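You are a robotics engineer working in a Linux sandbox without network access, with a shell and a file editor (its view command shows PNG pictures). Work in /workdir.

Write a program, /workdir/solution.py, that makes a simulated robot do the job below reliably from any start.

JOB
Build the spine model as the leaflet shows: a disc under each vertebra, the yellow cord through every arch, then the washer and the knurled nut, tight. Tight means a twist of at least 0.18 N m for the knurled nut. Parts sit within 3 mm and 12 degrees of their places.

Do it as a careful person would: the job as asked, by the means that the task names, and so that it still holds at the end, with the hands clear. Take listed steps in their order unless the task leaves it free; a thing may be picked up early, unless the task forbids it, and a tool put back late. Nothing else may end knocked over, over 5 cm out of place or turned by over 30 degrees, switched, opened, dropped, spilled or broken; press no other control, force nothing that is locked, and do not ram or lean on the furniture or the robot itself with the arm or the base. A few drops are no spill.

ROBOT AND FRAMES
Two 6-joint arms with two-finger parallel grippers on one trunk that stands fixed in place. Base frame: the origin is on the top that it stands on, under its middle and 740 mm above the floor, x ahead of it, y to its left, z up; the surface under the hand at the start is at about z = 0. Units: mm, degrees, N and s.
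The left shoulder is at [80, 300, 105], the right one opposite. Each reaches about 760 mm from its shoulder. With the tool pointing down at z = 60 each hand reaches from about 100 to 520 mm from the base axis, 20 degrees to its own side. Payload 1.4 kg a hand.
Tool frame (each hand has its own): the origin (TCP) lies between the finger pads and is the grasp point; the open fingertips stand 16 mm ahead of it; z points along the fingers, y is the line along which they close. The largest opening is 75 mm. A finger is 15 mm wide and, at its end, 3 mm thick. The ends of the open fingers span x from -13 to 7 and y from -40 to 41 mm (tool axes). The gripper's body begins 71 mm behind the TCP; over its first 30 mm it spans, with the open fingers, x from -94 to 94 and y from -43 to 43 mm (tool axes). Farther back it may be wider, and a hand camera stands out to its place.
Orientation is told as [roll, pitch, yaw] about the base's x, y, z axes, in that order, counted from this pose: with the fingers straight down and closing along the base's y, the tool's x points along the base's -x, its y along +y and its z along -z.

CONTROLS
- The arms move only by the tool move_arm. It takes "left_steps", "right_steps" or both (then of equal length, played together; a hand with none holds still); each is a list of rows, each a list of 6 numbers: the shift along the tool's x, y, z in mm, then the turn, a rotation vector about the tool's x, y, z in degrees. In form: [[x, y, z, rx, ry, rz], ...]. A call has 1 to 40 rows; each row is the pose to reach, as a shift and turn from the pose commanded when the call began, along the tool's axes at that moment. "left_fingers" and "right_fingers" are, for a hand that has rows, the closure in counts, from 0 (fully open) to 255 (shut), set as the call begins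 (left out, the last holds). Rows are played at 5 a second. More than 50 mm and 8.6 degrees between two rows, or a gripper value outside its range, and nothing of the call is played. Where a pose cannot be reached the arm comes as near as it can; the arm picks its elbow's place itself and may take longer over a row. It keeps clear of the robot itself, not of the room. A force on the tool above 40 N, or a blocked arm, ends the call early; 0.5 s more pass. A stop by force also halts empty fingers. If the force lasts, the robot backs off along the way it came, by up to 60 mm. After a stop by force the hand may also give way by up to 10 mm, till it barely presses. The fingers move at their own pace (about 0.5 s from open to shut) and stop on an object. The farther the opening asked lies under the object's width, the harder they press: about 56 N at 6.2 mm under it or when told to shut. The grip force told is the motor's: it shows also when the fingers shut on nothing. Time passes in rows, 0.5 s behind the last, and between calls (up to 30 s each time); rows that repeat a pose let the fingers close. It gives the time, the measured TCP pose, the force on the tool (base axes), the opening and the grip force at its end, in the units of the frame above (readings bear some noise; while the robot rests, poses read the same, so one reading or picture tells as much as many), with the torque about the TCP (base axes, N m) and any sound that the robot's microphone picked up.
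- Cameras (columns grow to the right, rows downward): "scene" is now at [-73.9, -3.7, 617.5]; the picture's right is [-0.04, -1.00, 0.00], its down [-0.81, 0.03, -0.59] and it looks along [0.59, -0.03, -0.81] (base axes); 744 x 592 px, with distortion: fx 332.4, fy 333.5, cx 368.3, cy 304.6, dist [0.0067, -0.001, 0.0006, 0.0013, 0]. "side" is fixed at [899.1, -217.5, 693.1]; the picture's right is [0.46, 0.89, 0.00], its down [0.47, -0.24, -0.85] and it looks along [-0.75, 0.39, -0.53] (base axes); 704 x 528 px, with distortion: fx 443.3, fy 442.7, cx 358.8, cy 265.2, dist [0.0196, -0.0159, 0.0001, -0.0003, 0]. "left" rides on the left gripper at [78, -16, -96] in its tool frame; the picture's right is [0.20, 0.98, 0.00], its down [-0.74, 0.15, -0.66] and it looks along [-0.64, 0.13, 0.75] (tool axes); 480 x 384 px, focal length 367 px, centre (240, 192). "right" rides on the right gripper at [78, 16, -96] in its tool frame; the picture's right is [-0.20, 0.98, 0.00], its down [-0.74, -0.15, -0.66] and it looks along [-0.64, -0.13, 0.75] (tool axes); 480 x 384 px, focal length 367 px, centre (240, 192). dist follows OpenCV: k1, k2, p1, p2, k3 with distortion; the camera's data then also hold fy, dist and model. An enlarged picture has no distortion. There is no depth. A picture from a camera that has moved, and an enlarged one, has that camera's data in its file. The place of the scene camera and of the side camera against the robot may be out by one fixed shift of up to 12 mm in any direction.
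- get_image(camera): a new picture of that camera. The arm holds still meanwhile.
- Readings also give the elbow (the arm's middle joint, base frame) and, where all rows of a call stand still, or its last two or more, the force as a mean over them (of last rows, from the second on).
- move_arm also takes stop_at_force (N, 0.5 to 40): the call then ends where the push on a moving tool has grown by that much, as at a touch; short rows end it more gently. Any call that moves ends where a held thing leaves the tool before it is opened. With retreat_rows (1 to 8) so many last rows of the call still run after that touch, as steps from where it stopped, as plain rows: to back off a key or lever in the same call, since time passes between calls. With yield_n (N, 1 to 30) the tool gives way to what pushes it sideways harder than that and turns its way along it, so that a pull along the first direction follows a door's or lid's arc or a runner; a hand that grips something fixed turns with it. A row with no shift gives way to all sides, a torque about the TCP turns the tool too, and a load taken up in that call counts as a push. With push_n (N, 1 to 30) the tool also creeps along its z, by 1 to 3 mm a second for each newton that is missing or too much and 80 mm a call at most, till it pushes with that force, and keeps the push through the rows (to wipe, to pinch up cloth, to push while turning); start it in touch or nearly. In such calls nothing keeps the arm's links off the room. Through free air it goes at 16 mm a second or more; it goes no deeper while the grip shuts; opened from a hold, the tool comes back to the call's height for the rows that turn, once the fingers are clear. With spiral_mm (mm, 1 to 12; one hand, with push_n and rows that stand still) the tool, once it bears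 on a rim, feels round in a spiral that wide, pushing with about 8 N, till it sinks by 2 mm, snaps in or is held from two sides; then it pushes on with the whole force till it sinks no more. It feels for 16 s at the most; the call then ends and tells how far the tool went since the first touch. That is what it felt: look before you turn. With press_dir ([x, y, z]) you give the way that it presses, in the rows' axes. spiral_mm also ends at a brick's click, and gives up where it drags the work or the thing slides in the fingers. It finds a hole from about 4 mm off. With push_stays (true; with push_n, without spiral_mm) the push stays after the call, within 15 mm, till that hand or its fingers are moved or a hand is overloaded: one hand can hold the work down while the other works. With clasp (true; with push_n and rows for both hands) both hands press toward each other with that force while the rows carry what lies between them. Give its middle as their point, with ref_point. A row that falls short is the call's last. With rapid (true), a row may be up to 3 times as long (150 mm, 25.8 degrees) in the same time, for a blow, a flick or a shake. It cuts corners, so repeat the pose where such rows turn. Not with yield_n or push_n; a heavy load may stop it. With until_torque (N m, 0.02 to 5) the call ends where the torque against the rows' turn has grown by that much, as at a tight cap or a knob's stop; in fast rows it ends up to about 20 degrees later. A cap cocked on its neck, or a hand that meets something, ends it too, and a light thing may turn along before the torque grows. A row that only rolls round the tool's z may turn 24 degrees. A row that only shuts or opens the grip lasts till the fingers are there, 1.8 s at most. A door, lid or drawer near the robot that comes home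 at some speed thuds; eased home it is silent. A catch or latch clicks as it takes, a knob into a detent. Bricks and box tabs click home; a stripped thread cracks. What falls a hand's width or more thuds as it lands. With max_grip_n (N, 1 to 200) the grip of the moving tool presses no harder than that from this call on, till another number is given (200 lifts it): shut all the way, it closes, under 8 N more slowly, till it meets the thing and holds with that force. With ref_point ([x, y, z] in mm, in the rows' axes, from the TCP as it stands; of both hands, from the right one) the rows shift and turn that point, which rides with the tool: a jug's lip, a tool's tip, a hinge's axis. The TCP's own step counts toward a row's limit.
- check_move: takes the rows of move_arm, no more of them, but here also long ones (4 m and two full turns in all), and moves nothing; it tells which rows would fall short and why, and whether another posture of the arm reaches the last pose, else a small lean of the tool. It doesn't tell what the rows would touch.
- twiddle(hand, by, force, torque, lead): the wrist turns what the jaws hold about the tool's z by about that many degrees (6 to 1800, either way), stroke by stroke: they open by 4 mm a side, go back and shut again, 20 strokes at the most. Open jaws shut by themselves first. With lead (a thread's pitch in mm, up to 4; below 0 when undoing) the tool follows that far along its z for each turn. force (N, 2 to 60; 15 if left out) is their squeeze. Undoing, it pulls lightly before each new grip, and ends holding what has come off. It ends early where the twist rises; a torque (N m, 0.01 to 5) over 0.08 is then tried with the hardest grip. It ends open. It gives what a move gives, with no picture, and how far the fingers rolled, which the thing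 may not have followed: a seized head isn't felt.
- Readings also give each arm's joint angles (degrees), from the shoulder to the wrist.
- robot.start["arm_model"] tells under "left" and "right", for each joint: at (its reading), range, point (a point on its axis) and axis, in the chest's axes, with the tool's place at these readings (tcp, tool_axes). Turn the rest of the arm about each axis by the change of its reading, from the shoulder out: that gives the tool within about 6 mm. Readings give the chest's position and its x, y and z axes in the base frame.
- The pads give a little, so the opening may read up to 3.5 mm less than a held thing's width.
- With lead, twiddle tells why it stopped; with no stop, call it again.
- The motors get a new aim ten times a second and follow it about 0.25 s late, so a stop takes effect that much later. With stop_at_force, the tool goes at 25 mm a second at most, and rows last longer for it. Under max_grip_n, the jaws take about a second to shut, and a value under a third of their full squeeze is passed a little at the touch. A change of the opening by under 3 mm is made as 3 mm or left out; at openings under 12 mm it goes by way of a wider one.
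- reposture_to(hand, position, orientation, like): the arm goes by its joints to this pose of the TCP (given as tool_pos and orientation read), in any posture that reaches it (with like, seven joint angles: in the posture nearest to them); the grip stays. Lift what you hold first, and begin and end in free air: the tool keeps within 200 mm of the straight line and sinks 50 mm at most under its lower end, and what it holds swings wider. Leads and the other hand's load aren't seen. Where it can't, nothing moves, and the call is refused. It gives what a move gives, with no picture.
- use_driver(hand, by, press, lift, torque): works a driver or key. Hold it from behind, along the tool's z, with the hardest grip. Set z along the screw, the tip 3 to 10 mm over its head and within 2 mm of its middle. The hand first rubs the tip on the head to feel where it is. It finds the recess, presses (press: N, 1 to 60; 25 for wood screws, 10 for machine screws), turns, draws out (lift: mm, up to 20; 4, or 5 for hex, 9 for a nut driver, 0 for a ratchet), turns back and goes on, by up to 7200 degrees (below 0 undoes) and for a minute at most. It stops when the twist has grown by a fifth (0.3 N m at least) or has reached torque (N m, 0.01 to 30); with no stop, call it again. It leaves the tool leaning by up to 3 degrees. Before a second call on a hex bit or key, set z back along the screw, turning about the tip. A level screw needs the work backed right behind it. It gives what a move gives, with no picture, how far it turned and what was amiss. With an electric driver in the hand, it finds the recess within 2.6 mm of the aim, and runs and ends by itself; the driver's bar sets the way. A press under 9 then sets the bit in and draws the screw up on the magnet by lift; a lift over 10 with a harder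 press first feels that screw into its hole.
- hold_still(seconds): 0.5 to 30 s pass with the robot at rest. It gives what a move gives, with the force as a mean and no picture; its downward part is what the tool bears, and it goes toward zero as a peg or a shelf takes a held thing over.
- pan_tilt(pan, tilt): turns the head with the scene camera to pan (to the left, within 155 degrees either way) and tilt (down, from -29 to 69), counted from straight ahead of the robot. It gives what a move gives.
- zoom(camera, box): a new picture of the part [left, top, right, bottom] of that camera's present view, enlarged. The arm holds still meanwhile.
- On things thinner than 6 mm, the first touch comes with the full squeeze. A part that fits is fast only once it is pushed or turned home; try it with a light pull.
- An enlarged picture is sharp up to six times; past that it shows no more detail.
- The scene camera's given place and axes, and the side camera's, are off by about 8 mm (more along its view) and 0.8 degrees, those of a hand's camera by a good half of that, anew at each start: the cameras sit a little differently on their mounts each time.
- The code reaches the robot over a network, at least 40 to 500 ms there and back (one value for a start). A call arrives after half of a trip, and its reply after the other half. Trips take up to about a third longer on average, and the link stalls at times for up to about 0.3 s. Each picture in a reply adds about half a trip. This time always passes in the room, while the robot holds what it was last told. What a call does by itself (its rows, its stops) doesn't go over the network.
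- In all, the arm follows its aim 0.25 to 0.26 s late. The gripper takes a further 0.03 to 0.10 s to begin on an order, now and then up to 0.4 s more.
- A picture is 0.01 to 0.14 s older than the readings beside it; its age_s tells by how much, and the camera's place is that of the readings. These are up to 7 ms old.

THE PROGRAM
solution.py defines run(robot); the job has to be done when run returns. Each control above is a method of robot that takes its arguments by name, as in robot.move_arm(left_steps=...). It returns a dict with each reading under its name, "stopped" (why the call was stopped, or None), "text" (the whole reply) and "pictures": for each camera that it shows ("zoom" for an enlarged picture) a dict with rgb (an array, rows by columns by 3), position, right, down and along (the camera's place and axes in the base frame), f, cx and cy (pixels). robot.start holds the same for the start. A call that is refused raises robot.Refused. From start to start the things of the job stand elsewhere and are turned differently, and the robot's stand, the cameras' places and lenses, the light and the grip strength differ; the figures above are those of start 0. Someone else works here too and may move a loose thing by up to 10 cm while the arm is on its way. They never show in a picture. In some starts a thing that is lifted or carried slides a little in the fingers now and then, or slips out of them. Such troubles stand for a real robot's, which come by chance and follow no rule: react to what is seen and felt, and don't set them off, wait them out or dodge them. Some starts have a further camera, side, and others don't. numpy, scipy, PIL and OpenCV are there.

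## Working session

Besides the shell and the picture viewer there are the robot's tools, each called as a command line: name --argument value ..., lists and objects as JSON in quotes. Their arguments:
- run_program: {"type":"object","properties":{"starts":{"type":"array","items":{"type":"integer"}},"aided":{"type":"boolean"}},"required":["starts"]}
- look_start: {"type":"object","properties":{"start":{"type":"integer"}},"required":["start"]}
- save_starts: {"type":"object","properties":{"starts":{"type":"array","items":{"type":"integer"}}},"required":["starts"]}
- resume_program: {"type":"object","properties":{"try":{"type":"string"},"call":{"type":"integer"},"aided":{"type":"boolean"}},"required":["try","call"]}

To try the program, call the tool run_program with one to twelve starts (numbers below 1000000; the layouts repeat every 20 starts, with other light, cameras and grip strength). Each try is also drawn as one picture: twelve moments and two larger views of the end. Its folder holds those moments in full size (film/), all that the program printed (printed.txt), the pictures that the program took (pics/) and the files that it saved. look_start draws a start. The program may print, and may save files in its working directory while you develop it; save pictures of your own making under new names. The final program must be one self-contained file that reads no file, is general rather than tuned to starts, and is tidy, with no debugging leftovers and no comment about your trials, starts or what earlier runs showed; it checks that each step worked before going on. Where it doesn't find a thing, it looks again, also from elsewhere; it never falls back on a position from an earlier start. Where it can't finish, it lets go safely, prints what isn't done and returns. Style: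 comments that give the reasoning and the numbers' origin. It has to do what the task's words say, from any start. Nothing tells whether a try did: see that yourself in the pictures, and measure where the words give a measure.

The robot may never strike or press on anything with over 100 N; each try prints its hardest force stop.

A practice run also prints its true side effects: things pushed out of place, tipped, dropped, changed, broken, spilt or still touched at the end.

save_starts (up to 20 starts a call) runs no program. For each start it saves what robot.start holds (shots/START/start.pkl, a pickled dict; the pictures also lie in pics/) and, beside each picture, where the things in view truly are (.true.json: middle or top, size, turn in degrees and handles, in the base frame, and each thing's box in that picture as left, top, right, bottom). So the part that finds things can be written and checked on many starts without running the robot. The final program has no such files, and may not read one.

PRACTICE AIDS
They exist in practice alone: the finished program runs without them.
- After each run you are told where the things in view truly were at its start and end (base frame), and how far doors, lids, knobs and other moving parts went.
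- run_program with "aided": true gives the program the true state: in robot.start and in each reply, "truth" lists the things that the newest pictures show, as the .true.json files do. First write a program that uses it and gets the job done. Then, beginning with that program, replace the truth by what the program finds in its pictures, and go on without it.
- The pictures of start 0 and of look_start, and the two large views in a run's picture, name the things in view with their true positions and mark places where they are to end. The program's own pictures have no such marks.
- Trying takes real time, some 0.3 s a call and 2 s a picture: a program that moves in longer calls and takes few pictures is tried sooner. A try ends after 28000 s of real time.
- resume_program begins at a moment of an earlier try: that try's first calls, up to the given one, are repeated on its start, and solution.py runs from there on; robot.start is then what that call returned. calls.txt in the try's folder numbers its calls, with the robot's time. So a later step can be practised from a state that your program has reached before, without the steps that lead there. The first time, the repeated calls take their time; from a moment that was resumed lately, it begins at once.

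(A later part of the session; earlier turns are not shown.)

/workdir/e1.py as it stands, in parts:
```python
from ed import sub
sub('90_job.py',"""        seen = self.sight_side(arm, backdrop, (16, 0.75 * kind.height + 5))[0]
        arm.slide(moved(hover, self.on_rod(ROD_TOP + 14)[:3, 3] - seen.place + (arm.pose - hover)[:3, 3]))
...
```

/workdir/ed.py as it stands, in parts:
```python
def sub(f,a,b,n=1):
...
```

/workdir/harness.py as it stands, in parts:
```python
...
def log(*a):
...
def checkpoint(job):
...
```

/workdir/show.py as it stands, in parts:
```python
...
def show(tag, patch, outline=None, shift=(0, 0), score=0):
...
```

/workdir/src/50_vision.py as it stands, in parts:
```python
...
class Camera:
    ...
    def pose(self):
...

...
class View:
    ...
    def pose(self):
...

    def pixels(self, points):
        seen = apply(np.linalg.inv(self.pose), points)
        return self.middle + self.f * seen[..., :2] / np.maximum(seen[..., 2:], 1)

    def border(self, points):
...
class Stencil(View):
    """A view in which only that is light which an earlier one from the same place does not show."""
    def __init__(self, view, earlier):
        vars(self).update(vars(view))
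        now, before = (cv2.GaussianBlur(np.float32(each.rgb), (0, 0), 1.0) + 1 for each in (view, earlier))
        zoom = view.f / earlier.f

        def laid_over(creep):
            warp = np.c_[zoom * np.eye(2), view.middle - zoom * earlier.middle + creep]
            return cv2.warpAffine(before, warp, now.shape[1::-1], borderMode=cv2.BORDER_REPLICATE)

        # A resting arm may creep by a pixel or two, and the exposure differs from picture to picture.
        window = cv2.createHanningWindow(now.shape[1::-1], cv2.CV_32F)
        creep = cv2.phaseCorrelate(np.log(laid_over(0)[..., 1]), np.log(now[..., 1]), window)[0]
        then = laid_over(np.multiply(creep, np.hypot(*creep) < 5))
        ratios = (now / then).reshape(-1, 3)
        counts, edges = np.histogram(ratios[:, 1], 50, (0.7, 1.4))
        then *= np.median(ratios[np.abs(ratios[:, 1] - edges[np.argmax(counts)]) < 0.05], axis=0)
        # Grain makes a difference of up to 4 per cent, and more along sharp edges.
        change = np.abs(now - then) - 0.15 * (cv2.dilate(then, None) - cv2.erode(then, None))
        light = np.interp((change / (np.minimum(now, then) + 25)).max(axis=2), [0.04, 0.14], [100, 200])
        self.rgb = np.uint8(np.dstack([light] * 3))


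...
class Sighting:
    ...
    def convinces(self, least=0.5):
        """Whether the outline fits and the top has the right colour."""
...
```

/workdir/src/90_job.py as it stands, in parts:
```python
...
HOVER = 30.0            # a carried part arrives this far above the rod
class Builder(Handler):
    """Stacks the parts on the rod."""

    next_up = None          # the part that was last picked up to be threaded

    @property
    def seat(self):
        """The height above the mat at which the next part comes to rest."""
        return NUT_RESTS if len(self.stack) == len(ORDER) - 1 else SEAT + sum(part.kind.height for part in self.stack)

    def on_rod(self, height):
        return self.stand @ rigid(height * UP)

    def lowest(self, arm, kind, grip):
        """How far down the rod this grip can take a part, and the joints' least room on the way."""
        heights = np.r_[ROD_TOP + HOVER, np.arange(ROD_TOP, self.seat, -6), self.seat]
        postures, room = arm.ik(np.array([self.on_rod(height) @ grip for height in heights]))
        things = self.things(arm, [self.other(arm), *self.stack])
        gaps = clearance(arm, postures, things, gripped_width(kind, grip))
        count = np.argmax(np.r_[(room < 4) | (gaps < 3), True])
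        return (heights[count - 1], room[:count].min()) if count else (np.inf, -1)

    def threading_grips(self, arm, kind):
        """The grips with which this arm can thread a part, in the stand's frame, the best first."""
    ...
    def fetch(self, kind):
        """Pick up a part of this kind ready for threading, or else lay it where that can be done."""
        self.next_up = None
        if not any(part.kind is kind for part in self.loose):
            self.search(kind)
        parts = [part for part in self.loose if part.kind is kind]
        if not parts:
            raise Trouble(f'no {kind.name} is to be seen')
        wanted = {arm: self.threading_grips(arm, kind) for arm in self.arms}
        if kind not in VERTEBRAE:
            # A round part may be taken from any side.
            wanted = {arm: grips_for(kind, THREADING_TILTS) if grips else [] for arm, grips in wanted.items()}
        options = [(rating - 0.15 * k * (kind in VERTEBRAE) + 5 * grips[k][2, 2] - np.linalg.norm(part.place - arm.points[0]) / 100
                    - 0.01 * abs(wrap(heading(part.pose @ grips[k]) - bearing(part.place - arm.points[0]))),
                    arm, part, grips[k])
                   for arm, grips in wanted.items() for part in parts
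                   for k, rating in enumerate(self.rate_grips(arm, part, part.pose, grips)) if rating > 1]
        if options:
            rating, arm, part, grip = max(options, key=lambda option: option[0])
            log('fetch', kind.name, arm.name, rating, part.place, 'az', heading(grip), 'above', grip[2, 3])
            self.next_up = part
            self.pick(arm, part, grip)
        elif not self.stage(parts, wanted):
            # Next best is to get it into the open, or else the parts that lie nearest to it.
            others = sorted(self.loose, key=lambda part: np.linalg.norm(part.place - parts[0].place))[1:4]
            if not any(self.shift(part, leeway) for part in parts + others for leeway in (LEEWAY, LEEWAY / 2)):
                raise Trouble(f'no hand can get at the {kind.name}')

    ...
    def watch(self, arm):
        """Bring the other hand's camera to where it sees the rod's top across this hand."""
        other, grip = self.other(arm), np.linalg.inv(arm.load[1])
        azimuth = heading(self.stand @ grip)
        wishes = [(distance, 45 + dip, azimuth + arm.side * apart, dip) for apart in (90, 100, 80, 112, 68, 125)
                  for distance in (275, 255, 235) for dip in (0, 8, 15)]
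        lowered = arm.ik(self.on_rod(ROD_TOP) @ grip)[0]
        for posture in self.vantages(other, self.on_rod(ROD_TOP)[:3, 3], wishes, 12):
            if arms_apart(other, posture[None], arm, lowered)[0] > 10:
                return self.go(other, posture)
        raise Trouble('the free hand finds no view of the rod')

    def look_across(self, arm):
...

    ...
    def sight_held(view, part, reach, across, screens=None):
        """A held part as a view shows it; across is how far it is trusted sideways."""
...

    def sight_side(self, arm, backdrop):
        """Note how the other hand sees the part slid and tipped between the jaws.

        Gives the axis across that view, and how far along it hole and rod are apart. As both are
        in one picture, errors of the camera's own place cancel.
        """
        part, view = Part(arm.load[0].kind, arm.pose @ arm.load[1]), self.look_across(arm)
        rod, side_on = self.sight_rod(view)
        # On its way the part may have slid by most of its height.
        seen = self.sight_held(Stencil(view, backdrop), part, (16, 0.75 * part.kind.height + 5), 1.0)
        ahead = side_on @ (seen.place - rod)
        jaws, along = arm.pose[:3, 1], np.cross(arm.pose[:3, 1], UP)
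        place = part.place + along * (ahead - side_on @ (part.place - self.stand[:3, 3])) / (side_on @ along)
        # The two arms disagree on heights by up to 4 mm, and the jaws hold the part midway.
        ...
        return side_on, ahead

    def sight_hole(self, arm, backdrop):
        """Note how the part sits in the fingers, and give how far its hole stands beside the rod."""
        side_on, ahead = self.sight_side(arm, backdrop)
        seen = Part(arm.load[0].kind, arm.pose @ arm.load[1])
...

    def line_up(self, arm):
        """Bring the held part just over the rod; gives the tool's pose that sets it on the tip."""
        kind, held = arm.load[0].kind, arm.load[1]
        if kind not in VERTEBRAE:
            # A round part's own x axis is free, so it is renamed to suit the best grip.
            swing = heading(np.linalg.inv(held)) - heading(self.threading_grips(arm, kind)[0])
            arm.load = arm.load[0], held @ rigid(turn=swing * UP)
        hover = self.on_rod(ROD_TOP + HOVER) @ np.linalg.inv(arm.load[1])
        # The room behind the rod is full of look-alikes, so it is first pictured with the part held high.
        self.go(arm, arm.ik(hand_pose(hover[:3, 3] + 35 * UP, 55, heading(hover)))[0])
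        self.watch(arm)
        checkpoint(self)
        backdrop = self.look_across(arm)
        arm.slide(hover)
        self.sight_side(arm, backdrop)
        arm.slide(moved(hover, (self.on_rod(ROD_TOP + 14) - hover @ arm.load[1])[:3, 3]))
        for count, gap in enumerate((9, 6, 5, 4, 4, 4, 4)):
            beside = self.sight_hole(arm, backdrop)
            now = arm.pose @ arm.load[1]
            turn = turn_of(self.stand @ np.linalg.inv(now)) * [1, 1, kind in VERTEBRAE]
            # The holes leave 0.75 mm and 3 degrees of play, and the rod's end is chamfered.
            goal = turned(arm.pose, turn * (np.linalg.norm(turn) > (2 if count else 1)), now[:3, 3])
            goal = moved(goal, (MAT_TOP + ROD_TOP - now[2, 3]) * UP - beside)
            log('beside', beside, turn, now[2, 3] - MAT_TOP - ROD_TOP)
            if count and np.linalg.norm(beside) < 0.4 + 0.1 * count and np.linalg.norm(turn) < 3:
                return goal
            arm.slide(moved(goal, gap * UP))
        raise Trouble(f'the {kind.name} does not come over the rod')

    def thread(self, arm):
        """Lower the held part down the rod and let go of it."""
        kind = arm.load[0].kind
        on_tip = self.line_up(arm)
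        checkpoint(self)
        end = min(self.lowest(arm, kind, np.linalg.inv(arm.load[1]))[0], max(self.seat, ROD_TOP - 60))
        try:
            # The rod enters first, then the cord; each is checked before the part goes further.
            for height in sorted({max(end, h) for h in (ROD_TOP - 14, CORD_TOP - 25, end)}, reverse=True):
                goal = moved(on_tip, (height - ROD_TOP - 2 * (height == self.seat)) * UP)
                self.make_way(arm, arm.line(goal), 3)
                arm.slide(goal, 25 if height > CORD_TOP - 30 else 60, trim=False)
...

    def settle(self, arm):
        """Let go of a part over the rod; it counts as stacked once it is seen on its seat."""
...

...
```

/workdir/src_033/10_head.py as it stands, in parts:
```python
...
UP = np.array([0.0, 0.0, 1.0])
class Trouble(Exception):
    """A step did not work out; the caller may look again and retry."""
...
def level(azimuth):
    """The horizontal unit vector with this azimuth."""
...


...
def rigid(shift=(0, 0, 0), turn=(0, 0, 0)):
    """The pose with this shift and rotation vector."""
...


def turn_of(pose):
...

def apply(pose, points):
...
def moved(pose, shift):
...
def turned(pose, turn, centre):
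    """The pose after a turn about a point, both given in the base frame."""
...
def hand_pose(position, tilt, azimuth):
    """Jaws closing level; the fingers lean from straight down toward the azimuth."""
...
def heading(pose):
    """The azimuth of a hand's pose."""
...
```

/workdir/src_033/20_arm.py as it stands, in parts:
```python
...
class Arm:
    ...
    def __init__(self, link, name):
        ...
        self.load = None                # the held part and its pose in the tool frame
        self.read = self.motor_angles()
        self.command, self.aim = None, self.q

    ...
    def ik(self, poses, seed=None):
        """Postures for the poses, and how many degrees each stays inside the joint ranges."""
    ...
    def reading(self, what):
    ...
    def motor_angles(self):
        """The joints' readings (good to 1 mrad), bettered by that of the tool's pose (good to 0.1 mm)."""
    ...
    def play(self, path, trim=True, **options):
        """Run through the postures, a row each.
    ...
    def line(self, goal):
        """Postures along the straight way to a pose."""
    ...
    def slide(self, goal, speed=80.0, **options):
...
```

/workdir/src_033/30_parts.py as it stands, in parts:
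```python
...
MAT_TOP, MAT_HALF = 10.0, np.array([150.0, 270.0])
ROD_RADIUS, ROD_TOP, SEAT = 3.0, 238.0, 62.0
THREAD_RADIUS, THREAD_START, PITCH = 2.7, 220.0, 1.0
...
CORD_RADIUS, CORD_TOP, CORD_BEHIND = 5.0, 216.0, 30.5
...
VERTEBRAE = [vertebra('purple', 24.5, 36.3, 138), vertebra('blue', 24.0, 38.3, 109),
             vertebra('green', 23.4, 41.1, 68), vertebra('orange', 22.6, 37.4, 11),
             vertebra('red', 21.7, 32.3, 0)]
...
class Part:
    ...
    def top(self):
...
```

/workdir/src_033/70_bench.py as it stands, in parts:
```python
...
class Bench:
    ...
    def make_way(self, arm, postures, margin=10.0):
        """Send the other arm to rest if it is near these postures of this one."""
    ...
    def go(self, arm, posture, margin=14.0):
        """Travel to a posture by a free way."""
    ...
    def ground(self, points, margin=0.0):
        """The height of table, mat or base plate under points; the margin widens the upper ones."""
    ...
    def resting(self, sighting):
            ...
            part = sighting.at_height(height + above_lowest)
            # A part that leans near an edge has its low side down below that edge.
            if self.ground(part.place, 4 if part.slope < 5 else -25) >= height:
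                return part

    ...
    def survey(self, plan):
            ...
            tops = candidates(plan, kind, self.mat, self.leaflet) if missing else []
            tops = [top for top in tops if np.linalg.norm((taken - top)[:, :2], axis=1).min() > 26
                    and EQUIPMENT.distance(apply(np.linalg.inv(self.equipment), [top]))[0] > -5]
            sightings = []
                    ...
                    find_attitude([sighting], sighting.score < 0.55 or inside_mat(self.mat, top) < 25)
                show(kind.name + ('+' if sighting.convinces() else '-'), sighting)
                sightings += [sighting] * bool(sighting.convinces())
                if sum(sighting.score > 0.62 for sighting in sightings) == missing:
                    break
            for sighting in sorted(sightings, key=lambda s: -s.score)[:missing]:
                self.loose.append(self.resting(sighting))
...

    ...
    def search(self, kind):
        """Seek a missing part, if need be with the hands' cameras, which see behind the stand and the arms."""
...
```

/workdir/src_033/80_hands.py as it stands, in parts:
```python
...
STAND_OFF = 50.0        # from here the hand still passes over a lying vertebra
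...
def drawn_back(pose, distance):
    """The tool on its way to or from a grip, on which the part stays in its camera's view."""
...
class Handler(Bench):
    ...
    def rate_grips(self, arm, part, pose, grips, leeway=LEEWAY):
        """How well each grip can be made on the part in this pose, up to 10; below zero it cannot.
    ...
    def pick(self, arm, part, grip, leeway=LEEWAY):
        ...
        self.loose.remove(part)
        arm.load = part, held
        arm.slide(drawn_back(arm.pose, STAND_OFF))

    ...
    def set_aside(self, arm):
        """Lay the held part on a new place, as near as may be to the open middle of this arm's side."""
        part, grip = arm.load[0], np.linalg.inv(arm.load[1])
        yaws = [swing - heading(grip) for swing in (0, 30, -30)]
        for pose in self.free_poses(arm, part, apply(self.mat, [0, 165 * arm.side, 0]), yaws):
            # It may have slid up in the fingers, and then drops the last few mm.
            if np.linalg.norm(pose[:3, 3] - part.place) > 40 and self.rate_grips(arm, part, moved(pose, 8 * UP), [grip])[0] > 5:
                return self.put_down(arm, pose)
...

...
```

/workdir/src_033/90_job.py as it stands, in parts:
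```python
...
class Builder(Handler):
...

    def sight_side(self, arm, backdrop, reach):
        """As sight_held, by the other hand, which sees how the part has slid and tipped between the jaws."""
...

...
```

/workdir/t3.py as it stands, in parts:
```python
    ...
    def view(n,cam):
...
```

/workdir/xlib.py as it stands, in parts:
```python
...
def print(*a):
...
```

```bash
cd /workdir; grep -E 'found|shift|stage' runs/033_start34/out.txt | head -22 | cut -c1-120; grep -E 'found' runs/033_start25/out.txt | tail -14 | cut -c1-120; ./py "
ims=[]
for run,calls in (('033_start34',range(474,483)),('033_start25',range(497,505))):
    R=Replay(run); C=[c for c in R.calls if 'refused' not in c[2]]
    job=load_state(run,max(k for k in dict(stream(f'runs/{run}/states.pkl')) if k<calls[0]),R)
    plan=Plan([View(job.scene,decode(C[n][2])['pictures']['zoom']) for n in calls if C[n][0]=='zoom'])
    p=Patch(plan,[350,20,10],370,1.05,NUT.tone); ims.append(np.ascontiguousarray(p.rgb[:,:,::-1]))
mont(ims,'/tmp/a.png',2,780)"
```

```text
[14 15s] found purple vertebra 0.58 [ 421.51 -218.29   10.  ] 9.00 0.00
[14 15s] found blue vertebra 0.64 [393.66 136.63  10.  ] -12.00 0.00
[14 15s] found green vertebra 0.64 [ 254.72 -138.21   10.  ] 3.00 0.00
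[14 15s] found orange vertebra 0.78 [251.07 291.02   5.59] 32.65 16.05
[14 15s] found red vertebra 0.67 [ 371.33 -120.59   10.  ] -7.50 0.00
[14 15s] found disc 0.90 [288.55 159.5   10.  ] 0.00 0.00
[14 15s] found disc 0.89 [ 231.81 -246.71   10.  ] 0.00 0.00
[14 15s] found disc 0.88 [ 330.77 -233.17   10.  ] 0.00 0.00
[14 15s] found disc 0.87 [486.11 254.    10.  ] 0.00 0.00
[14 15s] found disc 0.86 [393.76 283.27   0.  ] 0.00 0.00
[14 15s] found washer 0.66 [538.28 289.42   0.  ] 0.00 0.00
[192 348s] found nut 0.62 [  91.17 -210.02    2.7 ] 3.25 24.98
[342 612s] stage orange vertebra left [235.6  280.55   9.47] 32.65 -> [223.71 249.97  10.02] 53.01 grip [-0.21  0.   -0.
[415 731s] shift washer left 14.00
[429 763s] shift washer left 14.00
[443 791s] shift washer left 14.00
[458 817s] shift washer left 14.00
[481 854s] shift washer left 14.00
[495 886s] shift washer left 14.00
[510 912s] shift washer left 14.00
[525 938s] shift washer left 14.00
[547 968s] shift washer left 14.00
[14 15s] found disc 0.87 [230.03 125.82  10.  ] 0.00 0.00
[14 15s] found disc 0.87 [ 282.55 -218.18   10.  ] 0.00 0.00
[14 15s] found disc 0.84 [333.57 227.19  10.  ] 0.00 0.00
[14 15s] found disc 0.81 [401.46 251.44  10.  ] 0.00 0.00
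[14 15s] found nut 0.74 [ 441.64 -102.17   10.  ] 0.00 0.00
[14 15s] found washer 0.76 [416.15  80.69  10.  ] 0.00 0.00
[514 876s] found washer 0.55 [ 435.84 -314.67    4.27] 0.00 22.00
[589 1033s] found washer 0.51 [ 364.02 -274.54    3.99] 2.14 20.63
[612 1074s] found washer 0.56 [ 481.51 -348.12    2.63] 1.58 13.79
[624 1090s] found nut 0.86 [298.06 179.19  10.  ] 0.00 0.00
[632 1106s] found washer 0.63 [ 370.33 -280.61    3.19] 2.10 16.44
[654 1144s] found washer 0.54 [ 370.1  -270.52    4.01] 1.36 21.02
[674 1178s] found washer 0.62 [ 442.81 -295.      3.17] 0.14 16.48
[695 1217s] found washer 0.58 [ 368.55 -277.66    3.99] 1.61 20.63
```

View /tmp/a.png

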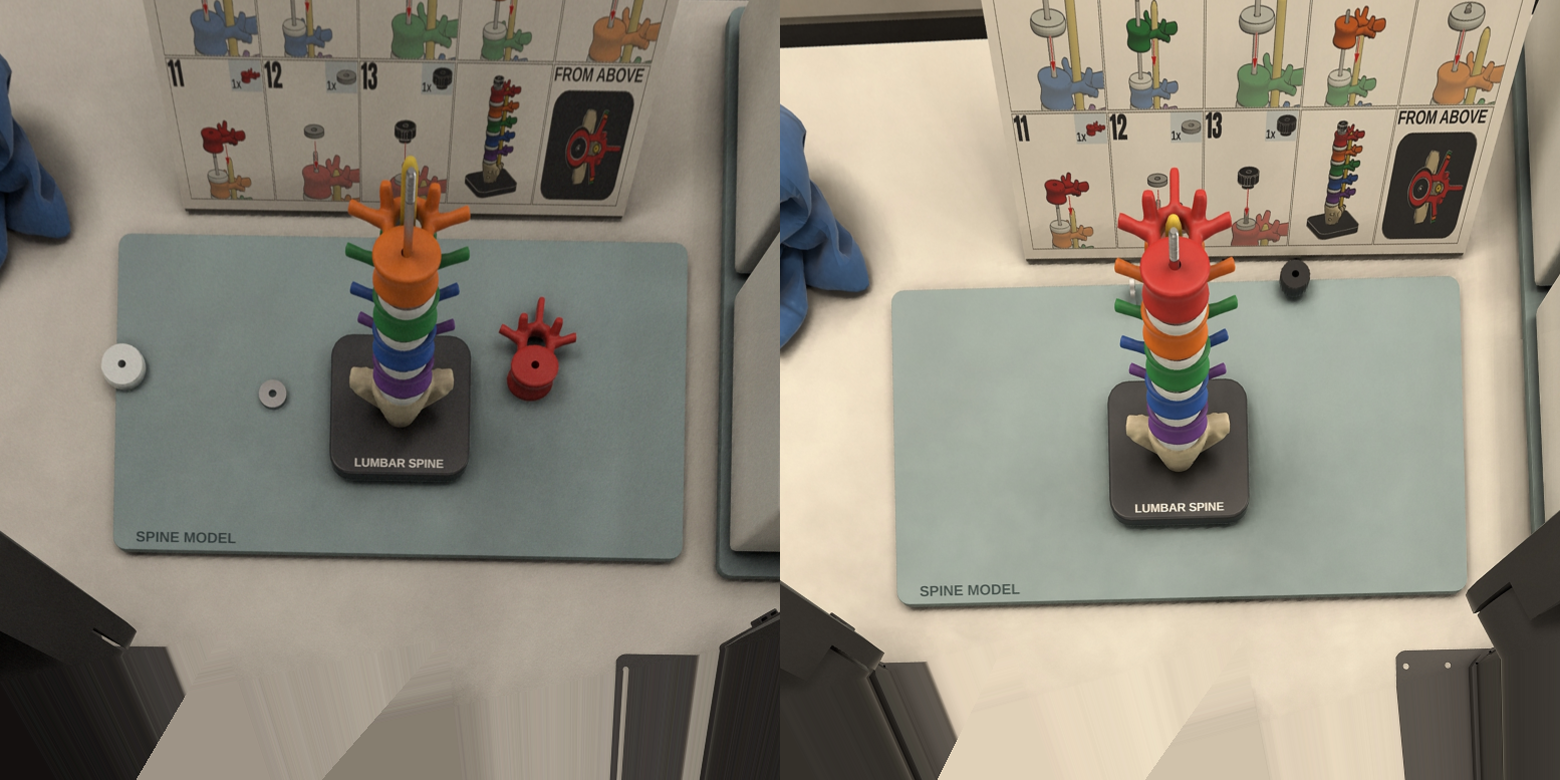

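```bash
cd /workdir; grep -l "" runs/*/out.txt | wc -l; grep -H "left the tool" runs/*/out.txt | cut -c1-170; for d in runs/0[23]*; do echo -n "$(basename $d):$(grep -c gripped $d/out.txt) "; done; ./py "
ims=[cv2.imdecode(i,1) for run,lo in (('033_start25',500),('033_start34',100),('033_start22',520)) for n,t,i in stream(f'runs/{run}/shown.pkl') if n>lo and t in('washer+','nut+')]
print(len(ims)); mont(ims[:12],'/tmp/a.png',6,250)"
```

```text
48
runs/032_start1/out.txt:[159 311s] TROUBLE the left arm stopped: stopped in row 27 (left hand): the held thing left the tool; the commanded pose is now the measured one
runs/032_start5/out.txt:[571 1084s] TROUBLE the left arm stopped: stopped in row 26 (left hand): the held thing left the tool; the commanded pose is now the measured one
runs/033_start22/out.txt:[523 732s] TROUBLE the left arm stopped: stopped in row 40 (left hand): the held thing left the tool; the commanded pose is now the measured one
runs/033_start25/out.txt:[495 851s] TROUBLE the left arm stopped: stopped in row 10 (left hand): the held thing left the tool; the commanded pose is now the measured one
runs/033_start27/out.txt:[431 590s] TROUBLE the right arm stopped: stopped in row 7 (right hand): the held thing left the tool; the commanded pose is now the measured one
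runs/033_start29/out.txt:[938 1301s] TROUBLE the left arm stopped: stopped in row 22 (left hand): the held thing left the tool; the commanded pose is now the measured one
runs/033_start30/out.txt:[530 830s] TROUBLE the left arm stopped: stopped in row 16 (left hand): the held thing left the tool; the commanded pose is now the measured one
020_start3:0 021_start3:0 022_start3:0 023_start3:0 024_start3:0 025_start3:0 026_start3:0 027_start3:0 028_start3:0 029_start3:0 030_start3:0 031_start3:0 032_start1:8 032_start5:17 033_start1:18 033_start22:12 033_start24:16 033_start25:18 033_start27:18 033_start29:23 033_start30:17 033_start33:16 033_start34:38 033_start36:15 16
```

View /tmp/a.png

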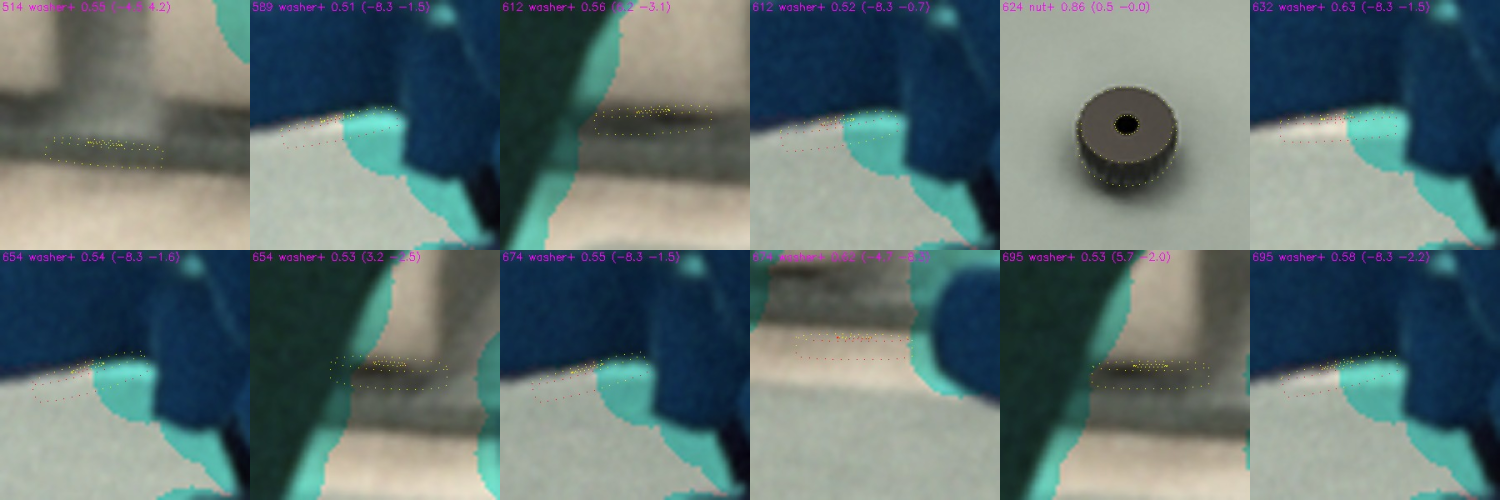

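```bash
cd /workdir; python3 - <<'E'
from ed import sub
def between(f,a,b,new):
    s=open('src/'+f).read(); i=s.index(a); j=s.index(b,i) if b else len(s)
    open('src/'+f,'w').write(s[:i]+new+s[j:])
between('50_vision.py','        zoom = view.f / earlier.f','        ratios = ','''
        def laid_over(creep):
            warp = (np.eye(3) + np.outer([*creep, 0], UP)) @ view.lens @ np.linalg.inv(earlier.lens)
            return cv2.warpPerspective(before, warp, now.shape[1::-1], borderMode=cv2.BORDER_REPLICATE)

        # A resting arm may creep by a few pixels unread, and the exposure differs from picture to picture.
        window = cv2.createHanningWindow(now.shape[1::-1], cv2.CV_32F)
        creep = cv2.phaseCorrelate(np.log(laid_over((0, 0))[..., 1]), np.log(now[..., 1]), window)[0]
        then = laid_over(np.multiply(creep, np.hypot(*creep) < 12))
''')
sub('50_vision.py','''    def pixels(self, points):
        seen = apply(np.linalg.inv(self.pose), points)
        return self.middle + self.f * seen[..., :2] / np.maximum(seen[..., 2:], 1)
''','''    @property
    def lens(self):
        """The projection of directions in the base frame."""
        return np.c_[self.f * np.eye(3, 2), [*self.middle, 1]] @ self.pose[:3, :3].T

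    def pixels(self, points):
        seen = (points - self.pose[:3, 3]) @ self.lens.T
        return seen[..., :2] / np.maximum(seen[..., 2:], 1) + 1e5 * (seen[..., 2:] < 1)
''')
sub('50_vision.py','''        seen = (points - self.pose[:3, 3]) @ self.lens.T
        return seen[..., :2] / np.maximum(seen[..., 2:], 1) + 1e5 * (seen[..., 2:] < 1)
''','''        seen = apply(np.linalg.inv(self.pose), points)
        return self.middle + self.f * seen[..., :2] / np.maximum(seen[..., 2:], 1)
''')
sub('90_job.py','def sight_side(self, arm, backdrop):','def sight_side(self, arm, backdrop, reach):')
sub('90_job.py','''        # On its way the part may have slid by most of its height.
        seen = self.sight_held(Stencil(view, backdrop), part, (16, 0.75 * part.kind.height + 5), 1.0)
''','''        seen = self.sight_held(Stencil(view, backdrop), part, reach, 1.0)
''')
sub('90_job.py','side_on, ahead = self.sight_side(arm, backdrop)','side_on, ahead = self.sight_side(arm, backdrop, (9, 7))')
sub('90_job.py','for dip in (0, 8, 15)]','for dip in (0, 6, 12)]')
between('90_job.py','    def line_up','    def settle','''    def line_up(self, arm):
        """Bring the held part just over the rod; gives the tool's pose that sets it on the tip."""
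        kind, held = arm.load[0].kind, arm.load[1]
        if kind not in VERTEBRAE:
            # A round part's own x axis is free, so it is renamed to suit the best grip.
            swing = heading(np.linalg.inv(held)) - heading(self.threading_grips(arm, kind)[0])
            arm.load = arm.load[0], held @ rigid(turn=swing * UP)
        hover = self.on_rod(ROD_TOP + HOVER) @ np.linalg.inv(arm.load[1])
        # The room behind the rod is full of look-alikes, so it is first pictured with the part held high.
        self.go(arm, arm.ik(hand_pose(hover[:3, 3] + 35 * UP, 55, heading(hover)))[0])
        self.watch(arm)
        checkpoint(self)
        backdrop = self.look_across(arm)
        arm.slide(hover)
        # On its way the part may have slid by most of its height.
        self.sight_side(arm, backdrop, (16, 0.75 * kind.height + 5))
        arm.slide(moved(hover, (self.on_rod(ROD_TOP + 14) - hover @ arm.load[1])[:3, 3]))
        for count, gap in enumerate((8, 4, 10, 5, 4)):
            beside = self.sight_hole(arm, backdrop)
            now = arm.pose @ arm.load[1]
            turn = turn_of(self.stand @ np.linalg.inv(now)) * [1, 1, kind in VERTEBRAE]
            # The holes leave 3 degrees of play.
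            goal = turned(arm.pose, turn * (np.linalg.norm(turn) > (2 if count else 1)), now[:3, 3])
            goal = moved(goal, (MAT_TOP + ROD_TOP - now[2, 3]) * UP - beside)
            log('beside', beside, turn, now[2, 3] - MAT_TOP - ROD_TOP)
            if not 30 < np.degrees(np.arccos(-goal[2, 2])) < 72:
                raise Trouble(f'the {kind.name} has tipped too far in the fingers')
            # The joints stick and slip, so short moves are no better than about 1.5 mm.
            if count and np.linalg.norm(beside) < 1.6 + 0.4 * count and np.linalg.norm(turn) < 3 + count / 2:
                return goal
            arm.slide(moved(goal, gap * UP))
        raise Trouble(f'the {kind.name} does not come over the rod')

    def lower(self, arm, goal):
        """Take the held part down the rod, rubbing it about lightly where it catches; tells whether it got there."""
        self.make_way(arm, arm.line(goal), 3)
        arm.slide(goal, 30, trim=False)
        for stroke in (3.0, 4.0, 5.5):
            short = arm.pose[2, 3] - goal[2, 3]
            log('lower', (goal @ arm.load[1])[2, 3] - MAT_TOP, arm.pose[:3, 3] - goal[:3, 3], arm.reading('force'))
            if short < 4:
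                break
            # Aimed 3 mm too low, the arm bears down with about 1 N while it draws a star.
            star = [moved(goal, (short - 3) * UP + stroke * way) for way in level(157.5 * np.arange(9))]
            arm.play(np.repeat(arm.ik(np.array(star + [goal]), arm.aim)[0], 3, axis=0), trim=False)
        return arm.pose[2, 3] - goal[2, 3] < 6.5

    def thread(self, arm):
        """Lower the held part down the rod and let go of it."""
        kind = arm.load[0].kind
        on_tip = self.line_up(arm)
        checkpoint(self)
        end = min(self.lowest(arm, kind, np.linalg.inv(arm.load[1]))[0], max(self.seat, ROD_TOP - 60))
        try:
            # It may catch on the rod's tip, on the step under the thread and on the cord's tip.
            for height in sorted({max(end, h) for h in (ROD_TOP - 9, THREAD_START - 7, CORD_TOP - 20, end)}, reverse=True):
                if not self.lower(arm, moved(on_tip, (height - ROD_TOP) * UP)) and height >= CORD_TOP - 20:
                    raise Trouble(f'the {kind.name} catches on its way down')
        except Trouble:
            arm.slide(moved(on_tip, HOVER * UP), trim=False)
            raise
        self.settle(arm)

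''')
# hands
sub('80_hands.py','''        arm.load = part, held
        arm.slide(drawn_back(arm.pose, STAND_OFF))''','''        arm.load, arm.grip = (part, held), grip
        arm.slide(drawn_back(arm.pose, STAND_OFF))''')
sub('20_arm.py','''        self.read = self.motor_angles()
        self.command''','''        self.grip = None                # the tool's pose in that part's frame as it was planned
        self.read = self.motor_angles()
        self.command''')
sub('80_hands.py','''        part, grip = arm.load[0], np.linalg.inv(arm.load[1])
        yaws =''','''        part, grip = arm.load[0], arm.grip
        # However the part has slid or tipped, the hand comes down as it did to pick it up.
        arm.load = part, np.linalg.inv(grip)
        yaws =''')
sub('80_hands.py','''            # It may have slid up in the fingers, and then drops the last few mm.
            if np.linalg.norm(pose[:3, 3] - part.place) > 40 and self.rate_grips(arm, part, moved(pose, 8 * UP), [grip])[0] > 5:''',
'''            if np.linalg.norm(pose[:3, 3] - part.place) > 40 and self.rate_grips(arm, part, pose, [grip])[0] > 5:''')
sub('70_bench.py','''            # A part that leans near an edge has its low side down below that edge.
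            if self.ground(part.place, 4 if part.slope < 5 else -25) >= height:''','''            # A level part that overlaps an edge lies on top of it; a leaning one has its low side down below.
            if self.ground(part.place, part.kind.radius - 5 if part.slope < 5 else -25) >= height:''')
sub('70_bench.py','''                show(kind.name + ('+' if sighting.convinces() else '-'), sighting)
                sightings += [sighting] * bool(sighting.convinces())
''','''                show(kind.name + ('+' if sighting.convinces() else '-'), sighting)
                # Edge-on, a flat part would fit any straight line.
                if sighting.convinces() and sighting.part.pose[:3, 2] @ sighting.patch.axes[2] < -0.3:
                    sightings.append(sighting)
''')
sub('70_bench.py','''.min() > 26
''','''.min() > 26 and top[0] > 130
''')
sub('90_job.py','''            others = sorted(self.loose, key=lambda part: np.linalg.norm(part.place - parts[0].place))[1:4]
''','''            apart = {part: np.linalg.norm(part.place - parts[0].place) for part in self.loose}
            others = [part for part in sorted(apart, key=apart.get) if 0 < apart[part] < 120]
''')
E
(python3 t12.py 0 > /tmp/a0.txt & python3 t12.py 1 > /tmp/a1.txt; wait); cat /tmp/a0.txt /tmp/a1.txt | grep -v '^----' | sed -E 's/spread \[[^]]*\]//' | python3 -c "
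import sys,re,numpy as np,collections
S=collections.defaultdict(list)
for l in sys.stdin:
    w=l.split(); m=re.search(r'last \[([^\]]*)\]',l)
    if not m: print(l); continue
    b=np.array(m[1].split(),float); S[w[0],w[3] if w[3] in('dis','was','nut') else 'ver'].append(b)
    if np.hypot(*b)>1.5: print(l,end='')
for k,v in sorted(S.items()): print(k,len(v),np.mean(v,0).round(2),np.std(v,0).round(2))
"
```

```text
Traceback (most recent call last):
  File "/workdir/t12.py", line 16, in <module>
    job.sight_side(arm,back)
    ~~~~~~~~~~~~~~^^^^^^^^^^
TypeError: Builder.sight_side() missing 1 required positional argument: 'reach'
Traceback (most recent call last):
  File "/workdir/t12.py", line 16, in <module>
    job.sight_side(arm,back)
    ~~~~~~~~~~~~~~^^^^^^^^^^
TypeError: Builder.sight_side() missing 1 required positional argument: 'reach'
```

```bash
cd /workdir; sed -i 's/job.sight_side(arm,back)/job.sight_side(arm,back,(16,.75*kind.height+5))/' t12.py; (python3 t12.py 0 > /tmp/a0.txt & python3 t12.py 1 > /tmp/a1.txt; wait); cat > t13.py <<'E'
import sys,re,numpy as np,collections
S=collections.defaultdict(list)
for l in sys.stdin:
    w=l.split(); m=re.search(r'last \[([^\]]*)\]',l)
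    if not m or 'the' in l: print(l,end=''); continue
    if w[0]=='----': continue
    b=np.array(m[1].split(),float); S[w[0],w[3] if w[3] in('dis','was','nut') else 'ver'].append(b)
    if np.hypot(*b)>1.5: print(l,end='')
for k,v in sorted(S.items()): print(k,len(v),np.mean(v,0).round(2),np.std(v,0).round(2))
E
cat /tmp/a0.txt /tmp/a1.txt | sed -E 's/spread \[[^]]*\]//' | python3 t13.py
```

```text
LEDG 1 543 ora l last [-0.4 -2.1]  seq [2.5 3.4 2.1] 
LEDG 1 561 ora l last [-1.5 -0.2]  seq [2.8 2.1 0.3 0.7 0.4 1.5 1.5] 
LEDG 27 532 ora l last [-1.4 -1.4]  seq [4.  1.  1.8 2.2 1.9] 
ok   27 669 red r last [-0.7  1.5]  seq [2.2 1.6] 
LEDG 22 341 ora l last [-0.8 -1.3]  seq [2.3 2.2 1.5] 
ok   22 467 was l last [ 6.7 -0.3]  seq [0.5 8.1 6.3 1.6 6.7] 
ok   25 389 ora l last [-0.3 -1.8]  seq [1.9 0.7 0.5 1.8] 
LEDG 29 564 ora l last [-1.4  1.8]  seq [3.9 2.3 1.6 0.9 2.2] 
ok   29 832 dis l last [-0.2 -1.7]  seq [0.9 1.3 1.4 1.7] 
---- 36 303 gre the rod is not where it was
('LEDG', 'dis') 10 [-0.06  0.07] [0.46 0.37]
('LEDG', 'ver') 11 [-0.72 -0.25] [0.54 1.04]
('TIP', 'dis') 7 [-0.24  0.07] [0.28 0.47]
('TIP', 'ver') 4 [-0.62  0.35] [0.47 0.29]
('ok', 'dis') 49 [ 0.09 -0.07] [0.43 0.43]
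('ok', 'nut') 5 [-0.56  0.08] [0.34 0.35]
('ok', 'ver') 50 [-0.27 -0.03] [0.41 0.65]
('ok', 'was') 6 [ 0.92 -0.03] [2.6 0.4]
```

```bash
cd /workdir; ./py "
L=stream('/tmp/shown0.pkl')
ims=[];run=0;last=0
for n,t,i in L:
    if n<last-50: run+=1
    last=n
    if t!='rough' and ((run==0 and n in(553,554)) or (run==2 and n in (548,549,677,678))): ims.append(cv2.imdecode(i,1))
mont(ims,'/tmp/a.png',4,390)"; grep -E '^\[(54[5-9]|55[0-4]) ' runs/033_start1/out.txt | grep -v trim | cut -c1-150
```

```text
[546 878s] seen right 0.63 [-0.71 -4.56 -1.12] [-0.79  4.84  2.46] rod 0.82 -0.37
[548 881s] seen right 0.59 [-1.12 -2.1  -2.26] [-0.67  0.73  0.06] rod 0.84 -0.29
[549 881s] seen left 0.58 [ 0.37  0.35 -1.24] [ 1.7  -1.6  -2.82] rod 0.83 -1.40
[549 881s] beside [ 0.73 -2.16  0.  ] [-1.36 -5.52 -0.89] 6.96
[551 884s] seen right 0.58 [-1.23 -1.11 -0.89] [-0.17  0.01 -0.81] rod 0.84 -0.11
[552 884s] seen left 0.73 [-0.25  0.22 -0.04] [ 0.42 -1.52  0.05] rod 0.88 0.28
[552 884s] beside [-0.19  3.46  0.  ] [-0.24 -0.18  0.51] 7.98
[554 887s] seen right 0.61 [-0.26  0.08 -0.02] [ 0.89 -0.12 -0.38] rod 0.84 -0.09
```

View /tmp/a.png

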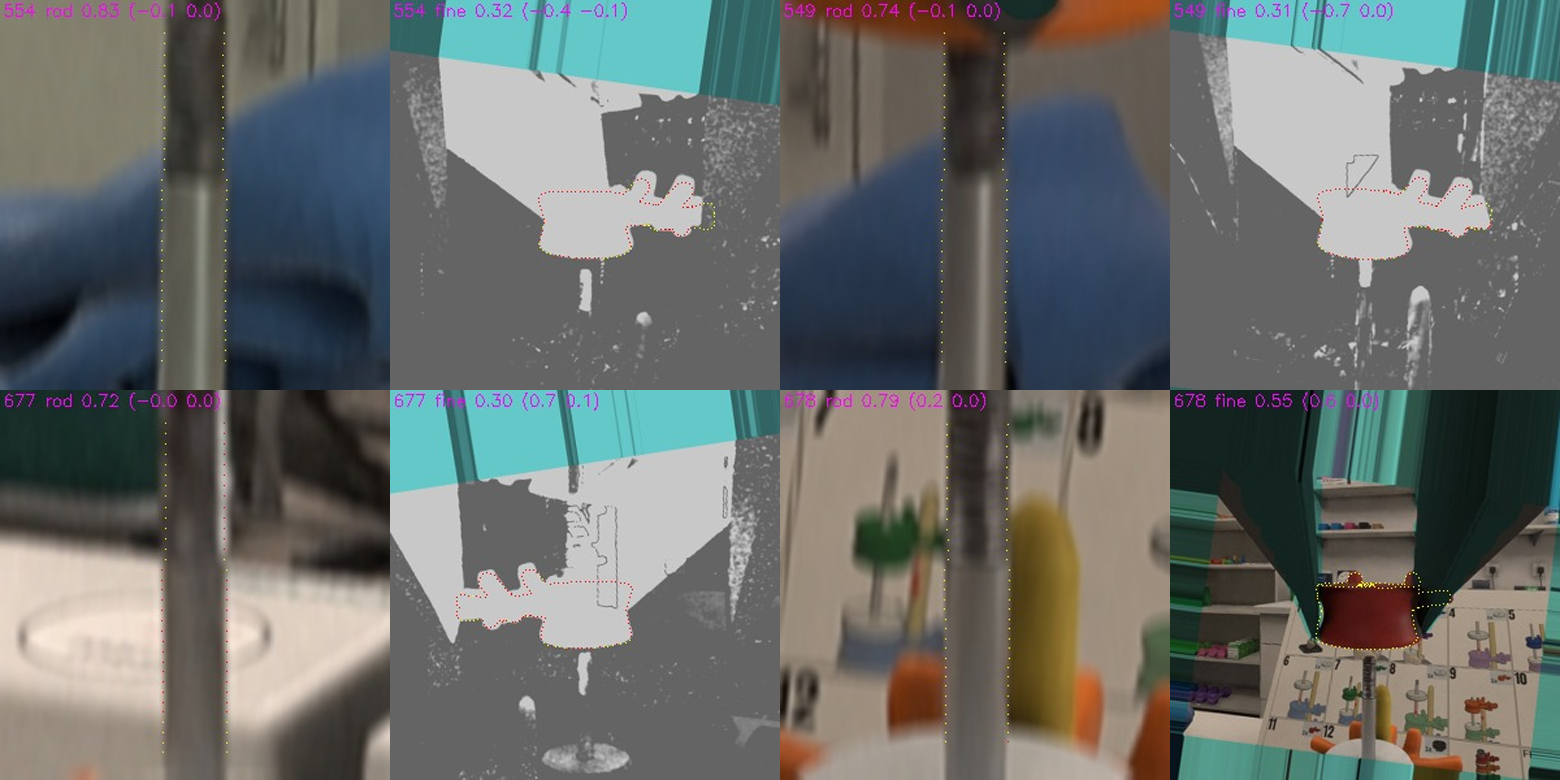

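```bash
cd /workdir; ./py "
L=stream('/tmp/shown0.pkl')
def crop(i):
    im=cv2.imdecode(i,1); c=im[90:230,80:220].copy(); c=cv2.resize(c,(420,420),interpolation=cv2.INTER_CUBIC); c[:16,:300]=im[:16]; return c
ims=[];run=0;last=0
for n,t,i in L:
    if n<last-50: run+=1
    last=n
    if t!='rod' and ((run==0 and n in(555,)) or (run==2 and n in (678,))): ims.append(crop(i))
ims+=[crop(i) for r,k in (('1',555),('27',678)) for n,t,i in stream(f'runs/033_start{r}/shown.pkl') if n==k and t!='rod']
mont(ims,'/tmp/a.png',4,390)"; grep -E '^\[(555) ' runs/033_start1/out.txt | grep -v trim | cut -c1-150;  grep -E '^\[(67[4-8]) ' runs/033_start27/out.txt | grep -v trim | cut -c1-150
```

```text
[555 887s] seen left 0.77 [0.52 0.53 0.21] [-0.85 -1.3   0.85] rod 0.82 -0.05
[555 887s] beside [-0.36 -0.38  0.  ] [0.42 0.16 0.35] 10.72
[555 887s] checkpoint
[674 931s] seen left 0.57 [-1.35  2.72 -0.84] [-0.27  0.48  1.03] rod 0.72 0.06
[675 931s] seen right 0.66 [-0.66 -1.1  -0.23] [-1.98 -1.61  2.15] rod 0.82 1.23
[675 931s] beside [-1.88  0.61  0.  ] [ 0.3  -1.97  1.31] 9.94
[677 933s] seen left 0.50 [-0.3   2.88 -0.45] [-0.76 -0.11  0.07] rod 0.72 -0.04
[678 933s] seen right 0.77 [-1.01 -0.65  0.37] [ 0.75 -0.56  0.97] rod 0.79 0.20
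[678 933s] beside [-0.22 -0.29  0.  ] [ 0.58 -0.29 -0.72] 9.01
[678 933s] checkpoint
```

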